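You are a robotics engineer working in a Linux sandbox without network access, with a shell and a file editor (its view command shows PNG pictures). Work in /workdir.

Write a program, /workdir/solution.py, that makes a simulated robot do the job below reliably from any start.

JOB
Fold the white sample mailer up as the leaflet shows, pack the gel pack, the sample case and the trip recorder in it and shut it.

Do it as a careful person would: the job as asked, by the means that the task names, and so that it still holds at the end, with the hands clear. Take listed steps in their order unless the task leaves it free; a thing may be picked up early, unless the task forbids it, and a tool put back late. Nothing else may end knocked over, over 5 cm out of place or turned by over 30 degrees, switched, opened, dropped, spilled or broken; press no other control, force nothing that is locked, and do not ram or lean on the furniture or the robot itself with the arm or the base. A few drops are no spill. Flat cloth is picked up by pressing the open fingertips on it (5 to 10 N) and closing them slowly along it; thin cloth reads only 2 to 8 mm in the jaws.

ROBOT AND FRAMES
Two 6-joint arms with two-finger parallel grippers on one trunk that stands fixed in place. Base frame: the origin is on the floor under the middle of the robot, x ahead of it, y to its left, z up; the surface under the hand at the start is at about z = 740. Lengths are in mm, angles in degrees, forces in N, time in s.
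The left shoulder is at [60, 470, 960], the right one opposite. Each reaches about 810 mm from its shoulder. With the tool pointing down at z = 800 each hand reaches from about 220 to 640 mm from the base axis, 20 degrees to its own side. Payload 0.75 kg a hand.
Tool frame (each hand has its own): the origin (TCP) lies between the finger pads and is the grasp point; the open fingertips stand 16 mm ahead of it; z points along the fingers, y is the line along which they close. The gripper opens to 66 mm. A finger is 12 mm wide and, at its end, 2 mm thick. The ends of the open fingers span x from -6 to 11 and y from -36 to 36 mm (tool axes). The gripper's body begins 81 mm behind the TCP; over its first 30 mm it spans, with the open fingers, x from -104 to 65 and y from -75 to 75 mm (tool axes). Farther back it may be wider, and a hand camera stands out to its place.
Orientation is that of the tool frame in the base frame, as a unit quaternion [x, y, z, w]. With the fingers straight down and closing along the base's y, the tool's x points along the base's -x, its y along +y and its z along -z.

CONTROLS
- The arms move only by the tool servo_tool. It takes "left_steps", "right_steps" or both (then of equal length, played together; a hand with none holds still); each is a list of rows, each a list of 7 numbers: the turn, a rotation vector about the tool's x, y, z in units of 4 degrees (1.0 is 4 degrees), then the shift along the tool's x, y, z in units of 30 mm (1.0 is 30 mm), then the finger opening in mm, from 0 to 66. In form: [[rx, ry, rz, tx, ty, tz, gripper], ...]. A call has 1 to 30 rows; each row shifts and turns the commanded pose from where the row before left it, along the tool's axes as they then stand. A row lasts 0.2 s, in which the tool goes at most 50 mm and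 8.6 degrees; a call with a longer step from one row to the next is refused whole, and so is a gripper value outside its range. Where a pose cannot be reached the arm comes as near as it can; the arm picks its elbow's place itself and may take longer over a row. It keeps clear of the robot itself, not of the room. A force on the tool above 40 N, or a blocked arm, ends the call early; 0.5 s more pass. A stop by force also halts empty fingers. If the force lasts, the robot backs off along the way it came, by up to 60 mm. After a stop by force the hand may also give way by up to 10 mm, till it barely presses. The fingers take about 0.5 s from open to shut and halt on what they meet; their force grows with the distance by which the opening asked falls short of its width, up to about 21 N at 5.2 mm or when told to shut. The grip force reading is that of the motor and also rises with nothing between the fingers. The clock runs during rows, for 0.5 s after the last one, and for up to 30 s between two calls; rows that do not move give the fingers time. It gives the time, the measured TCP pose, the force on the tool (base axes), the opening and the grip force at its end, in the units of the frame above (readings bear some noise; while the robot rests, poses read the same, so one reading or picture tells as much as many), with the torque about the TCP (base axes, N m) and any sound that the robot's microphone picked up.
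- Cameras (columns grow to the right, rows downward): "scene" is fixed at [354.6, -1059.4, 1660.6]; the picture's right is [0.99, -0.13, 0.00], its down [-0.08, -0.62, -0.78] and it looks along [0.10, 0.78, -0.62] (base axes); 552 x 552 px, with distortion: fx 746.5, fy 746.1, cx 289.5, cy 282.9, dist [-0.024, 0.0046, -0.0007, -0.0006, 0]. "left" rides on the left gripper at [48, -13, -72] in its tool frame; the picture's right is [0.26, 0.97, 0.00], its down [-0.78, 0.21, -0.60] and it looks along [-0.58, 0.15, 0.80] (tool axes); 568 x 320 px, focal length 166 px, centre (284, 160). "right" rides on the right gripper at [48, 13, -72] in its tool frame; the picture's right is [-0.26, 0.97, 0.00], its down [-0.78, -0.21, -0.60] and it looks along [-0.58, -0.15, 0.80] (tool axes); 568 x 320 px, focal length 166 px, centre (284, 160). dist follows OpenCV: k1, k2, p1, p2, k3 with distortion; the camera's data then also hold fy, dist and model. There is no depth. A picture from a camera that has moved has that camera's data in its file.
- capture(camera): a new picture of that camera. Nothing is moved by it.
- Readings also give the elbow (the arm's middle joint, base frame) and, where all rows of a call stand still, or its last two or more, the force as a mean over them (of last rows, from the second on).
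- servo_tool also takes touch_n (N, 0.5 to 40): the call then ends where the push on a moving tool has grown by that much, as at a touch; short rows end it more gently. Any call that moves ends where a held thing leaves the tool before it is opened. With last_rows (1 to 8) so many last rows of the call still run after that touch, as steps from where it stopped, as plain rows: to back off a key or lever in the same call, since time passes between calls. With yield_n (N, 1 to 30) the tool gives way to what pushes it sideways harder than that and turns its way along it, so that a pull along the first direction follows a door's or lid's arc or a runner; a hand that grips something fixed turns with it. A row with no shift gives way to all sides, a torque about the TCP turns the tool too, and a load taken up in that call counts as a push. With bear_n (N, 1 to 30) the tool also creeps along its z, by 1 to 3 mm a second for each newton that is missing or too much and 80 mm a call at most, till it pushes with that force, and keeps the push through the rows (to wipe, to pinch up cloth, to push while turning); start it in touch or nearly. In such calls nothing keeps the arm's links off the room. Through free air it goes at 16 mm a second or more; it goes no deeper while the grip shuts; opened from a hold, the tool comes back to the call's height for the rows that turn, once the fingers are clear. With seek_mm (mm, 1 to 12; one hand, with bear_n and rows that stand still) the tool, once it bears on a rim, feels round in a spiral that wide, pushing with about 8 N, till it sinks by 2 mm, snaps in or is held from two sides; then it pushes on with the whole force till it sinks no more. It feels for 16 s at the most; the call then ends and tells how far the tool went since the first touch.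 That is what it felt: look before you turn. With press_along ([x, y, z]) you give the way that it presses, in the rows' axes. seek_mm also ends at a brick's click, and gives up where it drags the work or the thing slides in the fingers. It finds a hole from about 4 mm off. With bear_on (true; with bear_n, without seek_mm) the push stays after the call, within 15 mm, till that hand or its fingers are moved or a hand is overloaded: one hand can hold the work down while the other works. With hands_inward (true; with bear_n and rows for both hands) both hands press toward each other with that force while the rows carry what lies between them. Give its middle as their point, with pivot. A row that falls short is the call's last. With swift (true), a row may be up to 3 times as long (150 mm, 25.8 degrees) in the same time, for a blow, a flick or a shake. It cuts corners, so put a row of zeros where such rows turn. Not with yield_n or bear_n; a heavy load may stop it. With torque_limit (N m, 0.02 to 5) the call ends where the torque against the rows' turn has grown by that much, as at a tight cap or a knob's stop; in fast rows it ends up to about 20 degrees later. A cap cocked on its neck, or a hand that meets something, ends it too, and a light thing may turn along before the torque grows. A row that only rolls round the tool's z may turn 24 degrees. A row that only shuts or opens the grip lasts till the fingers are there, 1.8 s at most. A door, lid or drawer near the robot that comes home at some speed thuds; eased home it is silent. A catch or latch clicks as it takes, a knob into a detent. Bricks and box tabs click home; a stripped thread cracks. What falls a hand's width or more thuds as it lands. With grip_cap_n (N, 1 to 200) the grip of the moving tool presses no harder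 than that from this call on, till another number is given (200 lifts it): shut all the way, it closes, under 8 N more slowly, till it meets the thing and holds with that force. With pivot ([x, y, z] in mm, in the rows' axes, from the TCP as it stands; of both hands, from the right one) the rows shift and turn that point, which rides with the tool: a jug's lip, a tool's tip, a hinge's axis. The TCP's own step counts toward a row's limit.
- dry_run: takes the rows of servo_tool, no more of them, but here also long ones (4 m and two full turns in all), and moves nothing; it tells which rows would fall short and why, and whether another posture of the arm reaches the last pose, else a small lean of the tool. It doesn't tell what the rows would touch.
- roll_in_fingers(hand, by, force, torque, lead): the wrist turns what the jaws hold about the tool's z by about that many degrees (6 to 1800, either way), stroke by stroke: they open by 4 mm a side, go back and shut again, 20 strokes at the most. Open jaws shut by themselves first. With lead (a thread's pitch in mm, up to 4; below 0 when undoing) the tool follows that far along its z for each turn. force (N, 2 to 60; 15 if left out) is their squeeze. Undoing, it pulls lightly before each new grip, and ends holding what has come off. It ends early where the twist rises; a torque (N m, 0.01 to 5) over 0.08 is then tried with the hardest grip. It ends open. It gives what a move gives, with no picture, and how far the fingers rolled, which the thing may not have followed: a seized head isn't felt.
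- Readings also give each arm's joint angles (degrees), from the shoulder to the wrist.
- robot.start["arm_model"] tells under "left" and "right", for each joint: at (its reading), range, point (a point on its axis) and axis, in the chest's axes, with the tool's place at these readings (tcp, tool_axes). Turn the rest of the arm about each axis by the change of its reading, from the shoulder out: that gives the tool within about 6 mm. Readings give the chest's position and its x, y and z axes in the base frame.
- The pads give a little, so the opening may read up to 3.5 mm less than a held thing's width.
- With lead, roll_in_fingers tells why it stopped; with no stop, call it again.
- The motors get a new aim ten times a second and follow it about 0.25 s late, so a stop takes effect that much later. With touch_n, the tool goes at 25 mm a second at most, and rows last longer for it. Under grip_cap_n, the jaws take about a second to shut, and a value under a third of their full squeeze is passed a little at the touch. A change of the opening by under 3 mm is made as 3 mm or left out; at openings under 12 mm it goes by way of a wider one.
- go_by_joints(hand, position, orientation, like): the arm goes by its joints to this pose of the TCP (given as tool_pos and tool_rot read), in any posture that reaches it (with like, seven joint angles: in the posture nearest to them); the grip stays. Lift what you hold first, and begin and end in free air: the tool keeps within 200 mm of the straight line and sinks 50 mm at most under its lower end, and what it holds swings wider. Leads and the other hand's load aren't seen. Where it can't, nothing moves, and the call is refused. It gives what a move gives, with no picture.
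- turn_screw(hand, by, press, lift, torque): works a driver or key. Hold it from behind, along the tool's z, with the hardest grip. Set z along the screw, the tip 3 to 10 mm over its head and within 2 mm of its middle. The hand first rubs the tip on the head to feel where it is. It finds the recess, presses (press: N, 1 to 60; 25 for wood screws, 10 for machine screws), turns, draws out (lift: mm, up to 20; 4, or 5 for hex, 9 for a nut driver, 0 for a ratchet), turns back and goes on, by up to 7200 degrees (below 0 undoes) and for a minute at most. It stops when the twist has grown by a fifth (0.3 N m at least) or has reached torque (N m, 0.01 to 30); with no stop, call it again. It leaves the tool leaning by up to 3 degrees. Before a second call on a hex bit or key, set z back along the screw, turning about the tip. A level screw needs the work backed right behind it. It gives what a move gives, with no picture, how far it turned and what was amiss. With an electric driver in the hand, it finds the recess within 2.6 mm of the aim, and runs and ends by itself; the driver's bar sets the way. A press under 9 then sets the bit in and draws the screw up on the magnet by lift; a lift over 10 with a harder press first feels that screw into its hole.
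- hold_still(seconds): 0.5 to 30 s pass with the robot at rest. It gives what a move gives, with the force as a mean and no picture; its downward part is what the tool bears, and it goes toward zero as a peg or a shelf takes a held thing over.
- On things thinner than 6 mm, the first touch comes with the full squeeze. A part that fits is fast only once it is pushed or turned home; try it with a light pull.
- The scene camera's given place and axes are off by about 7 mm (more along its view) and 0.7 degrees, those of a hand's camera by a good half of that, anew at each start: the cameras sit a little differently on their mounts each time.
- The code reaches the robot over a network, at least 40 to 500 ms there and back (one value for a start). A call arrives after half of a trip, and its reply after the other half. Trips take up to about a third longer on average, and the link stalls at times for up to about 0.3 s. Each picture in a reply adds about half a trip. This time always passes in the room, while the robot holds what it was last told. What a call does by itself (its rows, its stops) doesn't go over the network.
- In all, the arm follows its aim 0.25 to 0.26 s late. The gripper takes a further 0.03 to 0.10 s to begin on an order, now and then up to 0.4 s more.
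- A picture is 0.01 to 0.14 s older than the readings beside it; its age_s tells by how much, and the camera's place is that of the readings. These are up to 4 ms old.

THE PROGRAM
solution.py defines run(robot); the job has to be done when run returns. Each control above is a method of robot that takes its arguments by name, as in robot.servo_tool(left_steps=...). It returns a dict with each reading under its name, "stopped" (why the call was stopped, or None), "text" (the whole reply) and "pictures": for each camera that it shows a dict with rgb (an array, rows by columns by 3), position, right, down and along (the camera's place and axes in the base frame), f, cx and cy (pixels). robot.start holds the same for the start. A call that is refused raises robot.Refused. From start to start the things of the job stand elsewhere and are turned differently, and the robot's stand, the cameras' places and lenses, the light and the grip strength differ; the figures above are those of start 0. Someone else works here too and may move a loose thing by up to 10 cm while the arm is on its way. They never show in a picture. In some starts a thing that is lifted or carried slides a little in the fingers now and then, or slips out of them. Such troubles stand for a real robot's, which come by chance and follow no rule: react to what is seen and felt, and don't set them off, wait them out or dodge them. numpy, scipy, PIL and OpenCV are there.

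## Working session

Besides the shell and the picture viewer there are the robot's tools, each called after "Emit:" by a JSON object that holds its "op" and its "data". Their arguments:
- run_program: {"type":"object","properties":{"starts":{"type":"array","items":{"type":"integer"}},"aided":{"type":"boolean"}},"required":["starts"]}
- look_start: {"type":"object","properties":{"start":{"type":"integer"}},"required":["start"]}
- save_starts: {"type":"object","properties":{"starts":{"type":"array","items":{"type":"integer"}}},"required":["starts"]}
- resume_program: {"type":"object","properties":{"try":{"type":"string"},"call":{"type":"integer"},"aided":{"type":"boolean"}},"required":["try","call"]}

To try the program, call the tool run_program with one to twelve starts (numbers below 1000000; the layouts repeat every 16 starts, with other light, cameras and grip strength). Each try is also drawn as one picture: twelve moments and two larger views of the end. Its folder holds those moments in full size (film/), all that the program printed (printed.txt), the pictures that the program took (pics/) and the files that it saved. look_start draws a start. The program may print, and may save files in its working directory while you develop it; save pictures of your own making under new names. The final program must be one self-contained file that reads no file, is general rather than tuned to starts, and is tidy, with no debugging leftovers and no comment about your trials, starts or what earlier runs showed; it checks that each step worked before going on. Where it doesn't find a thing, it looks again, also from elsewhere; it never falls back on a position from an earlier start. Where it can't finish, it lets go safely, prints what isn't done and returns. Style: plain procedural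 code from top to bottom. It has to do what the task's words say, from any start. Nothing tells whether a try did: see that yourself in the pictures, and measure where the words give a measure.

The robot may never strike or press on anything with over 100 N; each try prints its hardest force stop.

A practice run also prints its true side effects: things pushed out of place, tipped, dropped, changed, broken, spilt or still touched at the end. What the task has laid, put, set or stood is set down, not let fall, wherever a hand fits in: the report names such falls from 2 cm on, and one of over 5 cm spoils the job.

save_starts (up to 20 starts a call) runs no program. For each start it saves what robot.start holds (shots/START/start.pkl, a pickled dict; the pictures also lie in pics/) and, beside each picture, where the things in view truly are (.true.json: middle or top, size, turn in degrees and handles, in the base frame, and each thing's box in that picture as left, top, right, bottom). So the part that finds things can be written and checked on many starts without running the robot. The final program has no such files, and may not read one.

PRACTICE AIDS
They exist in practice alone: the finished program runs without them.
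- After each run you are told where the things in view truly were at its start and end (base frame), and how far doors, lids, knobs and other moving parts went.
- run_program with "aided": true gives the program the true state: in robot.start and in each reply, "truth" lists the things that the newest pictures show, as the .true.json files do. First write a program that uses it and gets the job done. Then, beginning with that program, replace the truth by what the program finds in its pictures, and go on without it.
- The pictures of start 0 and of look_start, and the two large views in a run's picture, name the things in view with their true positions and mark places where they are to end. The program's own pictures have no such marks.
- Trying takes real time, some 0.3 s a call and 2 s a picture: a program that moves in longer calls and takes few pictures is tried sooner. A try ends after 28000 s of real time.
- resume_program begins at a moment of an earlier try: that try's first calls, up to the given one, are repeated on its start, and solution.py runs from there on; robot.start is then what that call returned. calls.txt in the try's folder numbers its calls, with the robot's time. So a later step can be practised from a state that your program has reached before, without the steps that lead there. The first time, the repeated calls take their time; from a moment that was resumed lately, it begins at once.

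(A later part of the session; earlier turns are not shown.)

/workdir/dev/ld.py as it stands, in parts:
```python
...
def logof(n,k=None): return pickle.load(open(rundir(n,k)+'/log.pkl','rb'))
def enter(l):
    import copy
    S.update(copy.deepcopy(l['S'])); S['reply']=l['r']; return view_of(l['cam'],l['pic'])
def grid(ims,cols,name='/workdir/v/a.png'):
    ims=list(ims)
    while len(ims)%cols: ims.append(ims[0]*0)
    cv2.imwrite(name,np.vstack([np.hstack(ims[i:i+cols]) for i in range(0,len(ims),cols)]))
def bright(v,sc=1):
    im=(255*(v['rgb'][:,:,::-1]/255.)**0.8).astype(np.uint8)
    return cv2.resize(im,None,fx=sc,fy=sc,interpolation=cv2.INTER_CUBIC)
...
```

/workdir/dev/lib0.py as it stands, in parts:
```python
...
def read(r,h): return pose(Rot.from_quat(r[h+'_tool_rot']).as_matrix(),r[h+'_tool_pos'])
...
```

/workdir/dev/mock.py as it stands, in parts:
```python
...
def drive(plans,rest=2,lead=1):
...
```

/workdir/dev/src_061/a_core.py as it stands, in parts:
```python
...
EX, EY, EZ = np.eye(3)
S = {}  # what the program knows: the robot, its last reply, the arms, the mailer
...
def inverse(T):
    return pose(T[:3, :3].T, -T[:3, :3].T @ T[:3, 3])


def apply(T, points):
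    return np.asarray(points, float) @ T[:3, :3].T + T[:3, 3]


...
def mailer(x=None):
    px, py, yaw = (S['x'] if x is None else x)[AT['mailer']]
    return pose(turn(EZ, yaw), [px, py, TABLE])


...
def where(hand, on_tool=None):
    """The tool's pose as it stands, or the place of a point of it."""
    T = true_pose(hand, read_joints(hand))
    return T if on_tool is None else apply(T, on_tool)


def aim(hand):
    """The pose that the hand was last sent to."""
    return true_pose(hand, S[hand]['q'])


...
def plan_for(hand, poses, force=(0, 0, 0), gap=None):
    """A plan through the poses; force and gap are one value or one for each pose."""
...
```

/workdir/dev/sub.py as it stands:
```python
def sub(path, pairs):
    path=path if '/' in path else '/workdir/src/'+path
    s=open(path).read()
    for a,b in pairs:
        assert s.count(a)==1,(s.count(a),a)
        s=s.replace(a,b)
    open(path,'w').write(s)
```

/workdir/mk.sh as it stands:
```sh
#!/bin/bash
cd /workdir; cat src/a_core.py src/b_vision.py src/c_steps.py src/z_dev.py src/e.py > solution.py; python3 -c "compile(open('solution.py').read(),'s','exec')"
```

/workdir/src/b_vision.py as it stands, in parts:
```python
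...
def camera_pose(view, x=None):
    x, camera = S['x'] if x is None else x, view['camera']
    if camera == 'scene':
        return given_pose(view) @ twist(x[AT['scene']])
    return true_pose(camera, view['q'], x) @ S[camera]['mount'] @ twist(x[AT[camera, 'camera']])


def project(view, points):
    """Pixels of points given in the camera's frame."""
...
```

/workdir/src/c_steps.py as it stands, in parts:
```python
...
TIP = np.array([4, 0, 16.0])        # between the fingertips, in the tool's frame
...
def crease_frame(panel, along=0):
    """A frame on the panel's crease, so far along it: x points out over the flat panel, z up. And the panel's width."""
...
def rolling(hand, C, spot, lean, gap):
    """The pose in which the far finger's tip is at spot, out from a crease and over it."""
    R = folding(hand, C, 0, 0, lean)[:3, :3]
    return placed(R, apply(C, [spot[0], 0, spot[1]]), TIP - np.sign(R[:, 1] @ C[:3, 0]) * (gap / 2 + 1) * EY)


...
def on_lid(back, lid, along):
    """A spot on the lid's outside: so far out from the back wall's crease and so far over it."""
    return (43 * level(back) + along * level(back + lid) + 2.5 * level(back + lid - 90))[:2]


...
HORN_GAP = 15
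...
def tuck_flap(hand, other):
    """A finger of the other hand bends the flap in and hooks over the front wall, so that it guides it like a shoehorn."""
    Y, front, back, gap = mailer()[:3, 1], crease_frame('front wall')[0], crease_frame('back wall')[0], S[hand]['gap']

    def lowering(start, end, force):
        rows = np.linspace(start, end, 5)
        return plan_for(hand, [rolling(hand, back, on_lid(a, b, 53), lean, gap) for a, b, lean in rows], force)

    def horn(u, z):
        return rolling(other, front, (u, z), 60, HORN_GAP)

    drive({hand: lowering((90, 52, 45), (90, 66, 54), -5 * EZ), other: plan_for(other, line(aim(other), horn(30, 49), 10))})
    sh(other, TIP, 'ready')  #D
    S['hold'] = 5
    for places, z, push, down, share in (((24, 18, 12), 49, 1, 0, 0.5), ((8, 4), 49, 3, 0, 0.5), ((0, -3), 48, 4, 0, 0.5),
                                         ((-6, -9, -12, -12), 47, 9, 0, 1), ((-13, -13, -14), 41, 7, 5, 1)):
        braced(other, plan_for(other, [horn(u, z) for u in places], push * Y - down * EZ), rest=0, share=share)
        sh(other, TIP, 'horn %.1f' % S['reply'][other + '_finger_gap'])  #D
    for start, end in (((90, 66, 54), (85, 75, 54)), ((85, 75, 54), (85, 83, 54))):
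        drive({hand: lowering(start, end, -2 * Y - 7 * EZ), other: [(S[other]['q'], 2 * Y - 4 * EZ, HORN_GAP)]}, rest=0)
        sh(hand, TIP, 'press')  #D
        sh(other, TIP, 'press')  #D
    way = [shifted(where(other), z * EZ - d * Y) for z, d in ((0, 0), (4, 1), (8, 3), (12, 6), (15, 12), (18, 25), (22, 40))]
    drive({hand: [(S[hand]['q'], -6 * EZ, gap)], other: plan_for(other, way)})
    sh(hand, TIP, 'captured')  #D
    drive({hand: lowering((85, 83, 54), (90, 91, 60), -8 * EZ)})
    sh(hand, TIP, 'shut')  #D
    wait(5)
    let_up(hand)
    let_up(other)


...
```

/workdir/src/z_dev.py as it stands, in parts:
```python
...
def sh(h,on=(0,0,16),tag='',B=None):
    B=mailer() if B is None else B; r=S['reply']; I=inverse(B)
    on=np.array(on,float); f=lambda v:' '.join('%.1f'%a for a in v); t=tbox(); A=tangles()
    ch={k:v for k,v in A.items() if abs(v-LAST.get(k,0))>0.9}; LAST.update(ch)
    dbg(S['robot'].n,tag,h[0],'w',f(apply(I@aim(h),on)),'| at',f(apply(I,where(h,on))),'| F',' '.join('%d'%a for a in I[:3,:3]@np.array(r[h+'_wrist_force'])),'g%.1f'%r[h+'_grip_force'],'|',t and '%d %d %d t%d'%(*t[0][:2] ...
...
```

```bash
cd /workdir && cp -r src dev/src_062 && python3 - <<'E'
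exec(open('dev/sub.py').read())
sub('c_steps.py',[
('''    Y, front, back, gap = mailer()[:3, 1], crease_frame('front wall')[0], crease_frame('back wall')[0], S[hand]['gap']

    def lowering(start, end, force):
        rows = np.linspace(start, end, 5)
        return plan_for(hand, [rolling(hand, back, on_lid(a, b, 53), lean, gap) for a, b, lean in rows], force)
''','''    Y, front, back = mailer()[:3, 1], crease_frame('front wall')[0], crease_frame('back wall')[0]

    def lowering(start, end, newtons):
        rows = np.linspace(start, end, 5)
        poses = [rolling(hand, back, on_lid(a, b, 53), lean, gap) for a, b, lean, gap in rows]
        return plan_for(hand, poses, -newtons * EZ, end[3])
'''),
('''lowering((90, 52, 45), (90, 66, 54), -5 * EZ)''','''lowering((90, 52, 45, 62), (90, 66, 54, 62), 5)'''),
('''    for places, z, push, down, share in (((24, 18, 12), 49, 1, 0, 0.5), ((8, 4), 49, 3, 0, 0.5), ((0, -3), 48, 4, 0, 0.5),
                                         ((-6, -9, -12, -12), 47, 9, 0, 1), ((-13, -13, -14), 41, 7, 5, 1)):''',
'''    for places, z, push, down, share in (((24, 18, 12), 49, 1, 0, 0.5), ((8, 4), 50, 3, 0, 0.5), ((0, -3), 50, 4, 0, 0.5),
                                         ((-6, -9, -12, -12), 48.5, 9, 0, 1), ((-13, -13, -14), 41, 7, 5, 1)):'''),
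('''    for start, end in (((90, 66, 54), (85, 75, 54)), ((85, 75, 54), (85, 83, 54))):
        drive({hand: lowering(start, end, -2 * Y - 7 * EZ), other: [(S[other]['q'], 2 * Y - 4 * EZ, HORN_GAP)]}, rest=0)
        sh(hand, TIP, 'press')  #D
        sh(other, TIP, 'press')  #D
''','''    hooked, half, low = [(S[other]['q'], -4 * EZ, HORN_GAP)], (85, 75, 54, 66), (85, 83, 54, 66)
    drive({hand: lowering((90, 66, 54, 62), half, 7), other: hooked}, rest=0)
    sh(hand, TIP, 'press')  #D
    for newtons in (7, 10, 13, 17, 21):
        drive({hand: lowering(half if newtons == 7 else low, low, newtons), other: hooked}, rest=0)
        sh(hand, TIP, 'press%d' % newtons)  #D
        sh(other, TIP, 'press')  #D
        if where(hand)[2, 3] < aim(hand)[2, 3] - 5:
            break
'''),
('''    drive({hand: [(S[hand]['q'], -6 * EZ, gap)], other: plan_for(other, way)})
    sh(hand, TIP, 'captured')  #D
    drive({hand: lowering((85, 83, 54), (90, 91, 60), -8 * EZ)})''','''    drive({hand: lowering(low, low, min(newtons, 13)), other: plan_for(other, way)})
    sh(hand, TIP, 'captured')  #D
    drive({hand: lowering(low, (90, 91, 60, 62), 8)})'''),
])
E
./mk.sh
```

```text
(no output)
```

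Emit:
{"op": "resume_program", "data": {"try": "061_start4", "call": 482, "aided": true}}

```text
start 4: the program ran to its end; ended at 1287 s after 31 calls; force stops 0; side effects: none; picture: runs/063_start4/film.png
truly, at the start (base frame, mm): white sample mailer middle [412.0, 45.0, 741.0], turned -176.0 degrees; gel pack middle [509.0, 309.0, 751.0], turned -161.0 degrees; white sample mailer inside top [413.0, 44.0, 743.0], turned -176.0 degrees; sample case middle [687.0, -293.0, 752.0], turned 123.0 degrees; trip recorder middle [435.0, -330.0, 749.0], turned 149.0 degrees; white sample mailer inner wall middle [404.0, 173.0, 741.0], turned to 0.0 degrees (shut 90.0, open 0.0); white sample mailer wall top middle [406.0, 148.0, 741.0], turned to -0.0 degrees (shut 90.0, open 0.0); white sample mailer front wall middle [407.0, 124.0, 741.0], turned to -0.0 degrees (shut 90.0, open 0.0); white sample mailer right front ear middle [295.0, 118.0, 741.0], turned to -0.0 degrees (shut 90.0, open 0.0); white sample mailer left front ear middle [520.0, 133.0, 741.0], turned to -0.0 degrees (shut 90.0, open 0.0); white sample mailer right side middle [300.0, 38.0, 741.0], turned to 0.0 degrees (shut 90.0, open 0.0); white sample mailer left side middle [525.0, 53.0, 741.0], turned to 0.0 degrees (shut 90.0, open 0.0); white sample mailer back wall middle [418.0, -33.0, 741.0], turned to -0.0 degrees (shut 90.0, open 0.0); white sample mailer right lid wing middle [320.0, -115.0, 741.0], turned to 0.0 degrees (shut 90.0, open 0.0); white sample mailer right back ear middle [305.0, -39.0, 741.0], turned to 0.0 degrees (shut 90.0, open 0.0); white sample mailer lid flap middle [427.0, -174.0, 741.0], turned to 0.0 degrees (shut 90.0, open 0.0)
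truly, at the end (base frame, mm): white sample mailer inside top [429.0, -56.0, 743.0], turned -2.0 degrees; white sample mailer wall top middle [428.0, -111.0, 785.0], turned to 88.5 degrees (shut 90.0, open 0.0); white sample mailer front wall middle [428.0, -115.0, 763.0], turned to 89.3 degrees (shut 90.0, open 0.0); white sample mailer lid flap middle [428.0, -103.0, 762.0], turned to 84.0 degrees (shut 90.0, open 0.0); white sample mailer left side middle [338.0, -55.0, 763.0], turned to 89.8 degrees (shut 90.0, open 0.0); white sample mailer left lid wing middle [343.0, -50.0, 766.0], turned to 93.3 degrees (shut 90.0, open 0.0); white sample mailer lid middle [430.0, -51.0, 782.0], turned to 95.5 degrees (shut 90.0, open 0.0); white sample mailer right side middle [521.0, -61.0, 763.0], turned to 89.8 degrees (shut 90.0, open 0.0); white sample mailer back wall middle [431.0, 0.0, 763.0], turned to 87.2 degrees (shut 90.0, open 0.0)
truly, parts that move: white sample mailer inner wall turns from 90 (shut) to 0 (open) degrees: 0 at the start, 0 to 89.9 on the way, 89.9 at the end; white sample mailer wall top turns from 90 (shut) to 0 (open) degrees: -0 at the start, -0 to 89.2 on the way, 88.5 at the end; white sample mailer front wall turns from 90 (shut) to 0 (open) degrees: -0 at the start, -0 to 90.6 on the way, 89.3 at the end; white sample mailer right front ear turns from 90 (shut) to 0 (open) degrees: -0 at the start, -0 to -0 on the way, -0 at the end; white sample mailer left front ear turns from 90 (shut) to 0 (open) degrees: -0 at the start, -0 to -0 on the way, -0 at the end; white sample mailer right side turns from 90 (shut) to 0 (open) degrees: 0 at the start, 0 to 89.8 on the way, 89.8 at the end; white sample mailer left side turns from 90 (shut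) to 0 (open) degrees: 0 at the start, 0 to 89.8 on the way, 89.8 at the end; white sample mailer back wall turns from 90 (shut) to 0 (open) degrees: -0 at the start, -0 to 90.7 on the way, 87.2 at the end
shut:513
```

```bash
cd /workdir && cat runs/063_start4/dbg.txt | cut -c1-220 | sed -n 8,40p
```

```text
493 ready r w -0.0 -94.0 46.3 | at -1.0 -94.6 42.2 | F 5 3 -3 g0.1 | 430 -54 0 t0 lid=69.5
494 horn 14.4 r w -0.0 -76.0 46.2 | at 0.0 -77.0 44.8 | F -4 -5 3 g0.0 | 430 -55 0 t0 flap=54.5 lid=68.6
495 horn 14.1 r w -0.0 -68.0 47.2 | at 1.1 -72.9 43.6 | F -8 -9 1 g0.1 | 430 -55 0 t0 flap=65.3 lid=66.6
496 horn 14.1 r w -0.0 -61.0 47.3 | at 1.8 -65.2 42.8 | F -8 -11 2 g0.0 | 431 -57 0 t0 flap=82.5 lid=63.6
497 horn 15.0 r w -0.0 -52.0 45.8 | at 2.0 -55.4 43.1 | F -12 -18 4 g0.2 | 432 -59 -1 t0 front=90.6 flap=103.7 lid=60.1
498 horn 15.0 r w -0.0 -50.0 38.3 | at -1.0 -51.6 34.1 | F -9 -13 5 g0.9 | 429 -54 -1 t0 lid=64.9
499 press l w -0.0 38.9 44.8 | at 1.2 39.4 42.0 | F 3 -2 11 g0.7 | 429 -54 -1 t0 front=89.3 back=84.6 flap=97.7 lid=74.9
500 press7 l w -0.0 36.5 37.8 | at 1.8 35.9 38.7 | F -8 9 14 g1.2 | 429 -56 -1 t0 back=86.1 flap=100.9 lid=77.4
500 press r w -0.0 -50.0 38.3 | at -1.1 -53.6 33.5 | F 0 0 -1 g0.9 | 429 -56 -1 t0 
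501 press10 l w -0.0 36.5 37.8 | at 0.3 38.3 30.9 | F 5 -6 9 g0.5 | 429 -55 -1 t0 flap=99.8 lid=86.3
501 press r w -0.0 -50.0 38.3 | at -1.6 -53.2 33.6 | F 0 0 0 g0.7 | 429 -55 -1 t0 
502 captured l w -0.0 36.5 37.8 | at -1.2 37.9 30.2 | F 3 -3 4 g0.9 | 427 -57 -2 t0 flap=90.5
503 shut l w -0.0 31.3 30.1 | at 0.8 34.9 26.1 | F -5 6 9 g0.8 | 429 -58 -2 t0 back=90.6 wR=95.5 beR=93.9 flap=87.1 lid=93.1
511 survey r err -2.6 3.6 0.3 wR 98/95 beR 82/89 beL 83/89
MARK shut 513 t=1287
```

```bash
cd /workdir && awk '/MARK front/{f=1} f' runs/061_start7/dbg.txt | cut -c1-200; echo; awk '/MARK front/{f=1} /MARK rolled/{f=0} f' runs/061_start2/dbg.txt | cut -c1-200
```

```text
MARK front 362 t=1072
366 curl r w -0.0 -113.1 54.8 | at -1.3 -112.0 54.5 | F 0 -1 -7 g24.5 | 416 -47 -1 t0 front=46.8
367 curl r w -0.0 -82.8 74.1 | at -3.0 -81.4 72.2 | F -6 -5 0 g24.8 | 416 -47 -1 t0 front=68.8 top=7.5
368 curl r w -0.0 -54.2 76.3 | at -3.5 -48.3 76.5 | F -7 -9 3 g0.0 | 416 -48 -1 t0 feL=91.2 feR=90.7 front=90.7 top=13.7 inner=6.8
369 curl r w -0.0 -48.6 62.7 | at -4.0 -40.4 64.6 | F -4 -4 7 g1.9 | 416 -48 -1 t0 feL=96.6 feR=99.6 top=33.0 inner=12.6
370 curl r w -0.0 -44.1 45.8 | at -3.3 -36.8 56.9 | F -12 -12 25 g0.0 | 416 -48 -1 t0 sR=83.4 feL=121.0 sL=80.8 feR=137.1 front=93.8 top=41.3 inner=10.6
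371 curl r w -0.0 -40.7 29.9 | at -3.1 -24.6 54.3 | F -16 -10 34 g0.0 | 416 -48 -1 t0 sR=59.4 feL=153.1 sL=59.4 feR=153.1 front=111.4 top=27.2 inner=4.6
374 hold l w 1.0 118.5 3.9 | at -0.8 119.3 3.1 | F -6 6 19 g26.0 | 416 -48 -1 t0 sR=56.7 feL=151.7 sL=56.7 feR=151.7 top=54.2 inner=10.3
375 tuck 41.9 r w -0.0 -43.8 44.6 | at -1.1 -38.8 47.7 | F 1 3 6 g0.7 | 416 -48 -1 t0 feL=150.3 feR=150.3 inner=7.7
376 tuck 28.3 r w -0.0 -45.8 26.6 | at -1.1 -40.3 29.7 | F -1 0 3 g0.3 | 416 -48 -1 t0 sR=67.9 feL=170.5 feR=170.5 front=105.6 top=108.3 inner=8.9
MARK down 376 t=1105
377 STOP stopped in row 5 (right hand): the held thing left the tool; the commanded pose is now the squeeze_inner_wall<roll_front
378 press 21.9 r w -0.0 -46.0 19.4 | at -1.9 -43.2 23.1 | F 0 3 11 g21.1 | 417 -48 -1 t0 feL=169.5 feR=169.6 front=98.5 top=131.6 inner=2.6
379 STOP stopped in row 1 (right hand): the held thing left the tool; the commanded pose is now the squeeze_inner_wall<roll_front
381 pinch 20.2 r w -0.0 -52.5 21.5 | at -1.3 -47.0 25.9 | F 2 4 1 g31.5 | 417 -49 -1 t3 back=2.6 feL=167.2 feR=167.3 front=90.7 top=142.0 inner=0.8
383 press 25.8 r w -0.0 -46.0 19.4 | at -2.0 -46.6 16.8 | F -1 -1 4 g5.3 | 418 -48 -1 t0 back=-0.0 front=88.6 top=139.8 inner=5.8
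384 STOP stopped in row 4 (right hand): the held thing left the tool; the commanded pose is now the squeeze_inner_wall<roll_front
386 pinch 20.0 r w -0.0 -52.5 21.5 | at 0.5 -46.9 26.0 | F 7 11 3 g30.5 | 420 -48 -1 t3 back=2.8 top=145.2 inner=-0.9
388 press 24.4 r w -0.0 -46.0 19.4 | at -1.1 -47.0 17.4 | F -1 0 7 g29.6 | 421 -46 -1 t0 back=0.2 feL=165.6 feR=165.7 front=86.1 top=142.4 inner=5.4
390 pinch 18.6 r w -0.0 -52.5 21.5 | at 0.2 -46.8 26.9 | F 6 8 4 g27.8 | 422 -46 -1 t2 back=2.4 front=88.1 top=145.1 inner=0.1
392 rock94 25.1 r w -0.0 -53.6 20.9 | at -0.7 -52.7 24.7 | F -4 -3 0 g1.0 | 421 -46 -1 t0 back=0.0 feL=161.9 feR=162.0 front=76.9 top=140.5 inner=4.7
393 rock90 24.8 r w -0.0 -53.6 20.5 | at 0.0 -50.9 21.8 | F 6 6 0 g0.2 | 422 -46 -1 t0 top=141.7
394 rock95 26.0 r w -0.0 -53.6 21.0 | at -2.0 -55.7 16.2 | F -3 -3 2 g3.7 | 421 -47 -1 t0 feL=159.7 feR=159.9 front=73.5 top=151.4 inner=5.9
395 rock100 27.1 r w -0.0 -53.5 21.5 | at -1.4 -55.6 19.0 | F 0 -1 5 g12.3 | 421 -47 -1 t1 back=1.1
401 off r w -0.0 -53.5 91.5 | at 0.7 -53.9 87.1 | F 10 12 0 g0.2 | 421 -45 -1 t0 back=0.0 feL=102.4 feR=102.0 front=62.8 top=90.7 inner=1.3
403 survey r front wall err -3.3 -4.5 -1.4 flap 58/53 sR 87/68 feL 87/102 sL 88/70 feR 87/102 front 2/62 top 87/90 inner 87/1
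EXC Trouble('the front wall does not stay rolled') [('steps', 1859), ('<lambda>', 1854), ('roll_front', 1373)]

MARK front 342 t=922
346 curl r w -0.0 -113.1 54.8 | at 0.8 -112.3 55.0 | F 1 1 -7 g20.1 | 430 -43 0 t0 front=49.1
347 curl r w -0.0 -82.8 74.1 | at -0.5 -81.5 73.4 | F -6 -5 0 g19.8 | 430 -43 0 t0 front=70.5 top=3.0 inner=2.5
348 curl r w -0.0 -54.2 76.3 | at -1.3 -50.1 77.5 | F -6 -7 4 g0.1 | 430 -43 0 t0 feR=93.0 front=90.9 top=9.6 inner=7.6 feL=92.5
349 curl r w -0.0 -48.6 62.7 | at -2.2 -41.5 64.9 | F -4 -5 6 g0.9 | 430 -44 0 t0 feR=105.7 front=91.9 top=30.5 inner=12.6 feL=102.4
350 curl r w -0.0 -44.1 45.8 | at -3.4 -39.6 43.8 | F -5 -3 7 g1.7 | 430 -44 0 t0 feR=98.9 top=60.1 inner=11.7 feL=99.4
351 curl r w -0.0 -40.7 29.9 | at -2.0 -40.7 26.3 | F -6 -3 7 g2.1 | 430 -44 0 t0 feR=95.6 sR=86.7 front=90.5 top=72.4 inner=33.8 feL=95.6 sL=86.7
354 hold l w 1.0 118.5 3.9 | at -0.2 120.1 1.7 | F 0 0 15 g20.3 | 430 -44 0 t0 feR=94.0 sR=88.0 top=81.8 inner=29.0 feL=94.0 sL=88.0
355 tuck 42.7 r w -0.0 -43.8 44.6 | at 0.5 -43.6 44.6 | F -2 -4 3 g0.1 | 430 -44 0 t0 feR=89.3 front=87.5 top=77.9 inner=23.4 feL=89.5
356 tuck 29.2 r w -0.0 -45.8 26.6 | at 1.3 -44.5 28.6 | F -7 -8 2 g2.5 | 430 -44 0 t0 feR=90.5 sR=90.1 front=90.4 top=97.8 inner=34.8 feL=90.5
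MARK down 356 t=950
357 press 24.7 r w -0.0 -46.0 19.4 | at 0.2 -46.8 15.4 | F 3 4 5 g1.7 | 430 -44 0 t0 inner=56.5
359 pinch 9.0 r w -0.0 -52.5 21.5 | at 0.8 -52.6 21.2 | F 2 3 0 g26.4 | 431 -43 0 t2 top=70.1 inner=110.0 back=2.1
360 rock94 8.5 r w -0.0 -53.6 20.9 | at 0.9 -52.8 18.3 | F 8 8 -1 g26.2 | 431 -43 0 t1 back=0.6
361 rock90 8.3 r w -0.0 -53.6 20.5 | at 0.4 -52.9 17.1 | F 4 6 -3 g25.5 | 431 -43 0 t0 feR=89.6 inner=110.9 back=-0.4 feL=89.6
362 rock95 8.8 r w -0.0 -53.6 21.0 | at 0.7 -53.4 16.6 | F 1 1 3 g25.8 | 431 -43 0 t0 top=74.7 inner=105.6
363 HEARD 'click, click' squeeze_inner_wall<roll_front
363 rock100 9.9 r w -0.0 -53.5 21.5 | at 0.8 -53.1 17.7 | F 7 6 5 g26.2 | 431 -43 0 t1 top=79.6 inner=101.0 back=0.8
369 off r w -0.0 -53.5 91.5 | at 0.5 -55.2 87.3 | F 4 3 -2 g0.0 | 430 -44 0 t0 front=89.4 inner=99.4
371 survey r front wall err -10.8 -1.6 -0.2 top 87/79 inner 87/99 flap 55/50
374 tabs r w -0.0 -50.6 46.5 | at -0.2 -50.8 45.3 | F 0 -1 23 g19.9 | 430 -44 0 t0 top=88.4 inner=90.7 back=-0.6
```

```bash
cd /workdir && ls v | head -50; ls runs | head -80 | tr '\n' ' '; du -sh runs; df -h . | tail -1; nproc
```

```text
a.png
m0.png
m1.png
m2.png
m3.png
t.png
002_start1 003_start1 004_start3 005_start1 006_start1 006_start2 007_start1 008_start1 009_start1 010_start1 010_start12 010_start2 011_start0 011_start11 011_start3 011_start5 011_start6 011_start8 012_start3 013_start3 014_start3 015_start3 016_start1 016_start3 017_start3 018_start3 019_start3 020_start3 021_start3 022_start3 023_start3 024_start3 025_start3 026_start3 027_start3 028_start3 029_start3 030_start3 031_start3 032_start3 033_start3 034_start3 035_start3 036_start3 037_start3 038_start3 039_start3 040_start3 041_start3 042_start3 043_start3 044_start3 045_start3 046_start3 047_start3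 048_start3 049_start3 050_start3 051_start3 052_start3 053_start3 054_start3 055_start3 056_start3 057_start8 058_start0 058_start1 058_start2 058_start5 059_start0 060_start0 061_start0 061_start1 061_start2 061_start3 061_start4 061_start5 061_start6 061_start7 062_start4 1.3G	runs
/dev/vda        252G  2.8G   79G   4% /
2
```

```bash
cd /workdir && cat dev/ld.py; ls runs/061_start0/pics | head -20; ls runs/061_start0/pics | wc -l
```

```text
for f in ('a_core','b_vision','c_steps','z_dev'): exec(compile(open(f'/workdir/src/{f}.py').read(),f,'exec'))
def fresh(k):
    class R: start=pickle.load(open(f'/workdir/shots/{k%16}/start.pkl','rb'))
    begin(R); return R.start
def rundir(n,k=None): return sorted(glob.glob('/workdir/runs/%03d_start%s'%(n,'*' if k is None else k)))[0]
def logof(n,k=None): return pickle.load(open(rundir(n,k)+'/log.pkl','rb'))
def enter(l):
    import copy
    S.update(copy.deepcopy(l['S'])); S['reply']=l['r']; return view_of(l['cam'],l['pic'])
def grid(ims,cols,name='/workdir/v/a.png'):
    ims=list(ims)
    while len(ims)%cols: ims.append(ims[0]*0)
    cv2.imwrite(name,np.vstack([np.hstack(ims[i:i+cols]) for i in range(0,len(ims),cols)]))
def bright(v,sc=1):
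    im=(255*(v['rgb'][:,:,::-1]/255.)**0.8).astype(np.uint8)
    return cv2.resize(im,None,fx=sc,fy=sc,interpolation=cv2.INTER_CUBIC)
def overlay(v,sc=1,x=None,crop=None):
    x=S['x'] if x is None else x; im=bright(v,sc)
    mis,_=match_edges(v,x,2,~family([])); shown,good,px=v['dbg']; r=np.full(len(px),9.); 
    if good.any(): r[good]=abs(mis(x))
    for u,s,e in zip(px,shown,r):
        if s: cv2.circle(im,tuple(int(a) for a in ((u+.5)*sc-.5)*4),int(2+1*sc),(0,200,0) if e<.8 else (0,0,255),-1,cv2.LINE_AA,2)
    return im
def label(im,t): cv2.putText(im,t,(4,14),0,.45,(0,255,255),1,cv2.LINE_AA); return im
000_left.json
000_left.png
000_right.json
000_right.png
000_scene.json
000_scene.png
004_left.json
004_left.png
006_left.json
006_left.png
009_left.json
009_left.png
012_left.json
012_left.png
016_right.json
016_right.png
019_right.json
019_right.png
021_right.json
021_right.png
170
```

```bash
cd /workdir && cat > dev/t30.py <<'E'
exec(open('dev/ld.py').read())
L=logof(61,0)
best=[]
for i,l in enumerate(L):
    if l['cam']=='scene': continue
    v=enter(l); C=camera_pose(v); room=L[-1]['S']['room']
    p=np.array([room+50,0,850.]); d=apply(inverse(C),p); px=project(v,d)
    if d[2]>0 and 100<px[0]<468 and 60<px[1]<260: best.append((np.linalg.norm(d),i))
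best.sort(); print(best[:8],room)
ims=[]
for _,i in best[:4]:
    v=enter(L[i]); ims.append(bright(v,1.5))
if ims: grid(ims,2)
E
python3 dev/t30.py; grep -l -i leaflet dev/*.py | head
```

```text
[(np.float64(388.4237228689329), 47), (np.float64(388.6241241467878), 46), (np.float64(388.8766767198865), 48), (np.float64(391.18149625155013), 49), (np.float64(405.07566921605456), 44), (np.float64(407.3500805335966), 43), (np.float64(408.05539509630387), 45), (np.float64(428.0286978134357), 0)] 708.0
dev/b_vision_outline.py
dev/mock.py
dev/t10.py
```

View /workdir/v/a.png

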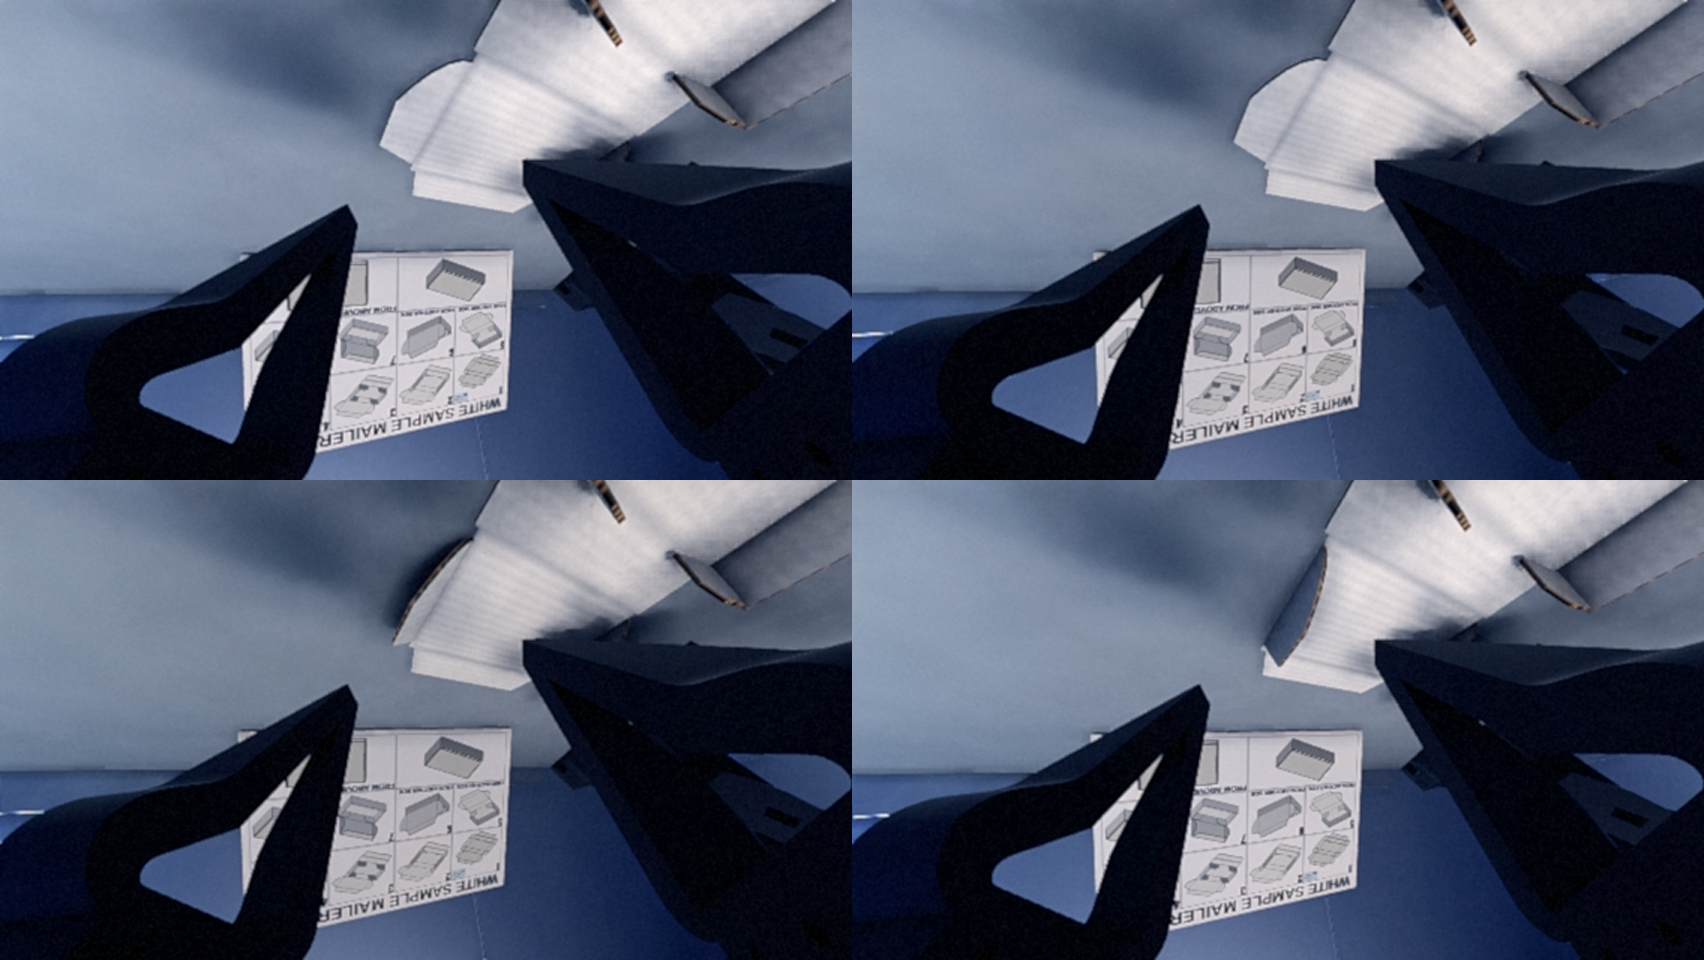

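```bash
cd /workdir && grep -h -A1 -E "off [lr]" runs/061_start*/dbg.txt | grep -E "survey . (left|right) wing" | cut -c1-150; grep -h -E "held [lr].* w[LR]=" runs/061_start*/dbg.txt | sed 's/.*| //' | tr '\n' ';'; echo; grep -h -E "off [lr].* w[LR]=" runs/061_start*/dbg.txt | sed 's/.*t[0-9] //' | tr '\n' ';'; echo; grep -c "pinch .* r w -0.0 -52" runs/061_start*/dbg.txt; grep -h "HEARD" runs/061_start*/dbg.txt
```

```text
245 survey l left wing err -1.2 -2.6 0.0 
274 survey r right wing err -2.1 -5.2 0.5 
242 survey l left wing err 4.0 0.8 -0.1 
271 survey r right wing err 2.9 0.8 -0.6 
260 survey l left wing err 1.7 -11.6 -0.4 
282 survey r right wing err 0.4 -11.0 -0.2 
237 survey l left wing err 2.4 -2.0 -0.1 
266 survey r right wing err -1.1 -2.5 -0.3 
267 survey l left wing err -2.8 -2.2 0.3 
295 survey r right wing err -2.4 -1.4 0.8 
277 survey l left wing err 2.6 -1.4 0.0 
312 survey r right wing err 0.7 -1.1 0.8 
231 survey l left wing err -3.4 1.3 0.2 
253 survey r right wing err -4.3 1.3 0.1 
256 survey l left wing err 3.5 2.9 -0.2 
278 survey r right wing err 3.3 2.4 -0.3 
363 4 -90 t0 wR=161.2;360 9 -90 t0 wR=162.3;370 5 -89 t0 wL=159.0;369 6 -90 t0 wR=162.8;366 2 -90 t0 wL=165.7;365 2 -90 t0 wR=163.9;358 -4 -90 t0 wR=164.2;361 5 -90 t0 wL=163.0;356 0 -90 t0 wR=161.7;361 -2 -90 t0 wL=161.8;361 -4 -90 t0 wR=164.8;358 6 -89 t0 wL=161.7;358 6 -89 t0 wR=162.8;
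wL=98.1;wR=95.2;wL=95.2;wR=95.9;wL=93.7;wR=95.9;wL=97.7;wR=96.7;wL=95.0;wR=96.9;front=89.4 back=20.2 beR=84.8 lid=1.8 wL=94.0;wL=96.2;wR=95.3;wL=95.6;wR=97.4;wL=95.6;wR=96.2;
runs/061_start0/dbg.txt:3
runs/061_start1/dbg.txt:1
runs/061_start2/dbg.txt:1
runs/061_start3/dbg.txt:2
runs/061_start4/dbg.txt:1
runs/061_start5/dbg.txt:1
runs/061_start6/dbg.txt:1
runs/061_start7/dbg.txt:3
364 HEARD 'click, click' squeeze_inner_wall<roll_front
357 HEARD 'click, click' press_down<press_tabs_home<roll_front
363 HEARD 'click, click' squeeze_inner_wall<roll_front
351 HEARD 'click, click' squeeze_inner_wall<roll_front
376 HEARD 'click, click' squeeze_inner_wall<roll_front
394 HEARD 'click, click' squeeze_inner_wall<roll_front
334 HEARD 'click, click' squeeze_inner_wall<roll_front
```

```bash
cd /workdir && for k in 0 3 1; do awk '/MARK front/{f=1} /rock94/{f=0} f' runs/061_start$k/dbg.txt | grep -v STOP | cut -c1-170 | sed -n '4,30p'; echo; done
```

```text
341 curl r w -0.0 -54.2 76.3 | at -1.7 -50.9 76.6 | F -6 -8 4 g0.0 | 424 -50 -2 t0 inner=7.4 top=9.4 front=90.7 feL=90.8 feR=90.6
342 curl r w -0.0 -48.6 62.7 | at -1.8 -42.4 64.9 | F -5 -6 7 g1.0 | 424 -50 -2 t0 inner=12.6 top=30.3 feL=99.4 feR=102.4
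343 curl r w -0.0 -44.1 45.8 | at -2.9 -40.7 44.1 | F -5 -4 8 g2.0 | 424 -50 -2 t0 inner=11.7 top=58.9 feL=97.6 feR=96.5
344 curl r w -0.0 -40.7 29.9 | at -2.9 -41.0 23.7 | F -7 -3 6 g1.3 | 424 -50 -2 t0 top=94.4 front=88.5 feL=92.2 feR=91.9 sL=89.7 sR=89.7
347 hold l w 1.0 118.5 3.9 | at 1.1 119.9 3.1 | F -3 4 18 g15.6 | 425 -50 -2 t0 inner=10.5 top=96.7
348 tuck 41.6 r w -0.0 -43.8 44.6 | at -0.8 -43.7 42.4 | F -6 -8 1 g0.2 | 425 -50 -2 t0 inner=6.9 top=95.6 front=86.7 feL=89.5 feR=89.4
349 tuck 30.1 r w -0.0 -45.8 26.6 | at 0.7 -45.2 30.1 | F -9 -10 6 g4.6 | 425 -50 -2 t0 inner=32.5 top=98.0 front=88.1
MARK down 349 t=973
350 press 25.5 r w -0.0 -46.0 19.4 | at 0.8 -47.6 13.6 | F -5 -7 3 g1.0 | 425 -50 -2 t0 inner=59.2
352 pinch 21.3 r w -0.0 -52.5 21.5 | at 0.8 -47.7 19.7 | F 2 4 -3 g17.6 | 425 -50 -2 t3 inner=64.1 top=94.8 back=2.6
354 press 25.5 r w -0.0 -46.0 19.4 | at -0.5 -46.5 12.8 | F -4 -5 2 g2.2 | 426 -50 -2 t0 inner=58.7 top=97.2 front=89.9 back=-0.1
356 pinch 12.9 r w -0.0 -52.5 21.5 | at -0.1 -50.8 20.6 | F 3 4 0 g14.5 | 426 -50 -2 t3 inner=102.4 top=71.0 back=3.1
358 press 25.5 r w -0.0 -46.0 19.4 | at -3.4 -51.5 7.2 | F -5 -6 -1 g0.0 | 426 -50 -2 t0 inner=107.2 back=-0.2
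360 pinch 9.1 r w -0.0 -52.5 21.5 | at 2.1 -53.0 18.7 | F -1 -2 -1 g20.3 | 426 -50 -2 t2 inner=109.9 back=1.6

332 curl r w -0.0 -54.2 76.3 | at -2.5 -49.2 76.9 | F -8 -7 3 g0.1 | 422 -45 -1 t0 inner=8.2 top=10.2 front=90.9 feR=93.0 feL=93.2
333 curl r w -0.0 -48.6 62.7 | at -3.0 -40.6 65.2 | F -2 -4 7 g1.1 | 422 -45 -1 t0 inner=13.1 top=29.6 front=91.9 feR=104.1 feL=104.9
334 curl r w -0.0 -44.1 45.8 | at -4.0 -39.7 44.7 | F -4 -3 10 g2.2 | 422 -45 -1 t0 inner=11.9 top=57.8 feR=97.8 feL=97.8
335 curl r w -0.0 -40.7 29.9 | at -3.4 -41.2 23.6 | F -6 -2 7 g1.8 | 422 -45 -1 t0 inner=12.9 top=93.8 front=90.3 sL=89.9 feR=94.2 feL=93.8 sR=89.9
338 hold l w 1.0 118.5 3.9 | at -1.1 121.3 3.0 | F -6 6 21 g19.6 | 423 -45 -1 t0 inner=10.9 top=97.0 feR=91.8 feL=91.6
339 tuck 41.8 r w -0.0 -43.8 44.6 | at -0.2 -44.0 43.5 | F 3 3 2 g0.1 | 423 -45 -1 t0 inner=6.9 top=90.6 feR=89.6 feL=89.5
340 tuck 31.0 r w -0.0 -45.8 26.6 | at -0.5 -43.2 34.2 | F -9 -8 9 g7.0 | 423 -45 -1 t0 inner=18.0 top=98.3
MARK down 340 t=905
341 press 25.6 r w -0.0 -46.0 19.4 | at -0.0 -47.1 16.2 | F -2 -3 5 g1.6 | 423 -45 -1 t0 inner=54.3
343 pinch 19.8 r w -0.0 -52.5 21.5 | at 0.4 -48.9 21.0 | F 5 7 0 g20.9 | 423 -45 -1 t2 inner=68.1 top=92.1 back=2.2 front=88.6
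345 press 25.3 r w -0.0 -46.0 19.4 | at -0.7 -48.7 13.7 | F 0 0 3 g1.4 | 423 -46 -1 t0 inner=60.0 top=97.0 back=-0.1
347 pinch 8.9 r w -0.0 -52.5 21.5 | at -0.3 -53.6 20.5 | F 2 2 0 g24.7 | 424 -45 -1 t3 inner=109.9 top=70.2 back=2.5 front=90.5

331 curl r w -0.0 -54.2 76.3 | at -2.1 -50.4 77.2 | F -5 -8 2 g0.1 | 419 -42 -1 t0 feR=95.8 front=91.1 feL=95.8 top=10.2 inner=8.1
332 curl r w -0.0 -48.6 62.7 | at -2.7 -41.8 64.7 | F -5 -6 7 g1.6 | 420 -43 -1 t0 feR=105.4 front=92.1 feL=105.6 top=30.7 inner=12.6
333 curl r w -0.0 -44.1 45.8 | at -4.1 -40.1 42.0 | F -8 -5 8 g1.4 | 420 -43 -1 t0 feR=100.1 feL=100.1 top=60.7
334 curl r w -0.0 -40.7 29.9 | at -2.9 -41.4 23.4 | F -5 -3 7 g1.6 | 420 -43 -1 t0 sR=86.6 feR=95.5 front=90.7 sL=86.6 feL=95.5 top=70.8 inner=40.7
337 hold l w 1.0 118.5 3.9 | at 0.9 120.1 2.8 | F -4 2 17 g23.0 | 420 -43 -1 t0 top=72.6 inner=39.4
338 tuck 43.0 r w -0.0 -43.8 44.6 | at 0.0 -43.6 43.6 | F -4 -5 2 g0.1 | 420 -43 -1 t0 feR=91.0 front=88.4 feL=90.8 top=71.0 inner=32.4
339 tuck 29.0 r w -0.0 -45.8 26.6 | at 2.4 -45.7 27.1 | F 0 1 3 g1.8 | 420 -42 -1 t0 front=89.4 top=96.2 inner=40.7
MARK down 339 t=922
341 press 24.2 r w -0.0 -46.0 19.4 | at -0.7 -48.5 12.9 | F 0 0 0 g5.8 | 421 -42 -1 t0 feR=89.9 top=92.0 inner=67.5
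343 pinch 8.6 r w -0.0 -52.5 21.5 | at -0.4 -52.0 21.3 | F -1 -2 -1 g32.4 | 421 -41 -1 t4 front=90.4 back=3.6 feL=89.8 top=69.5 inner=110.6
```

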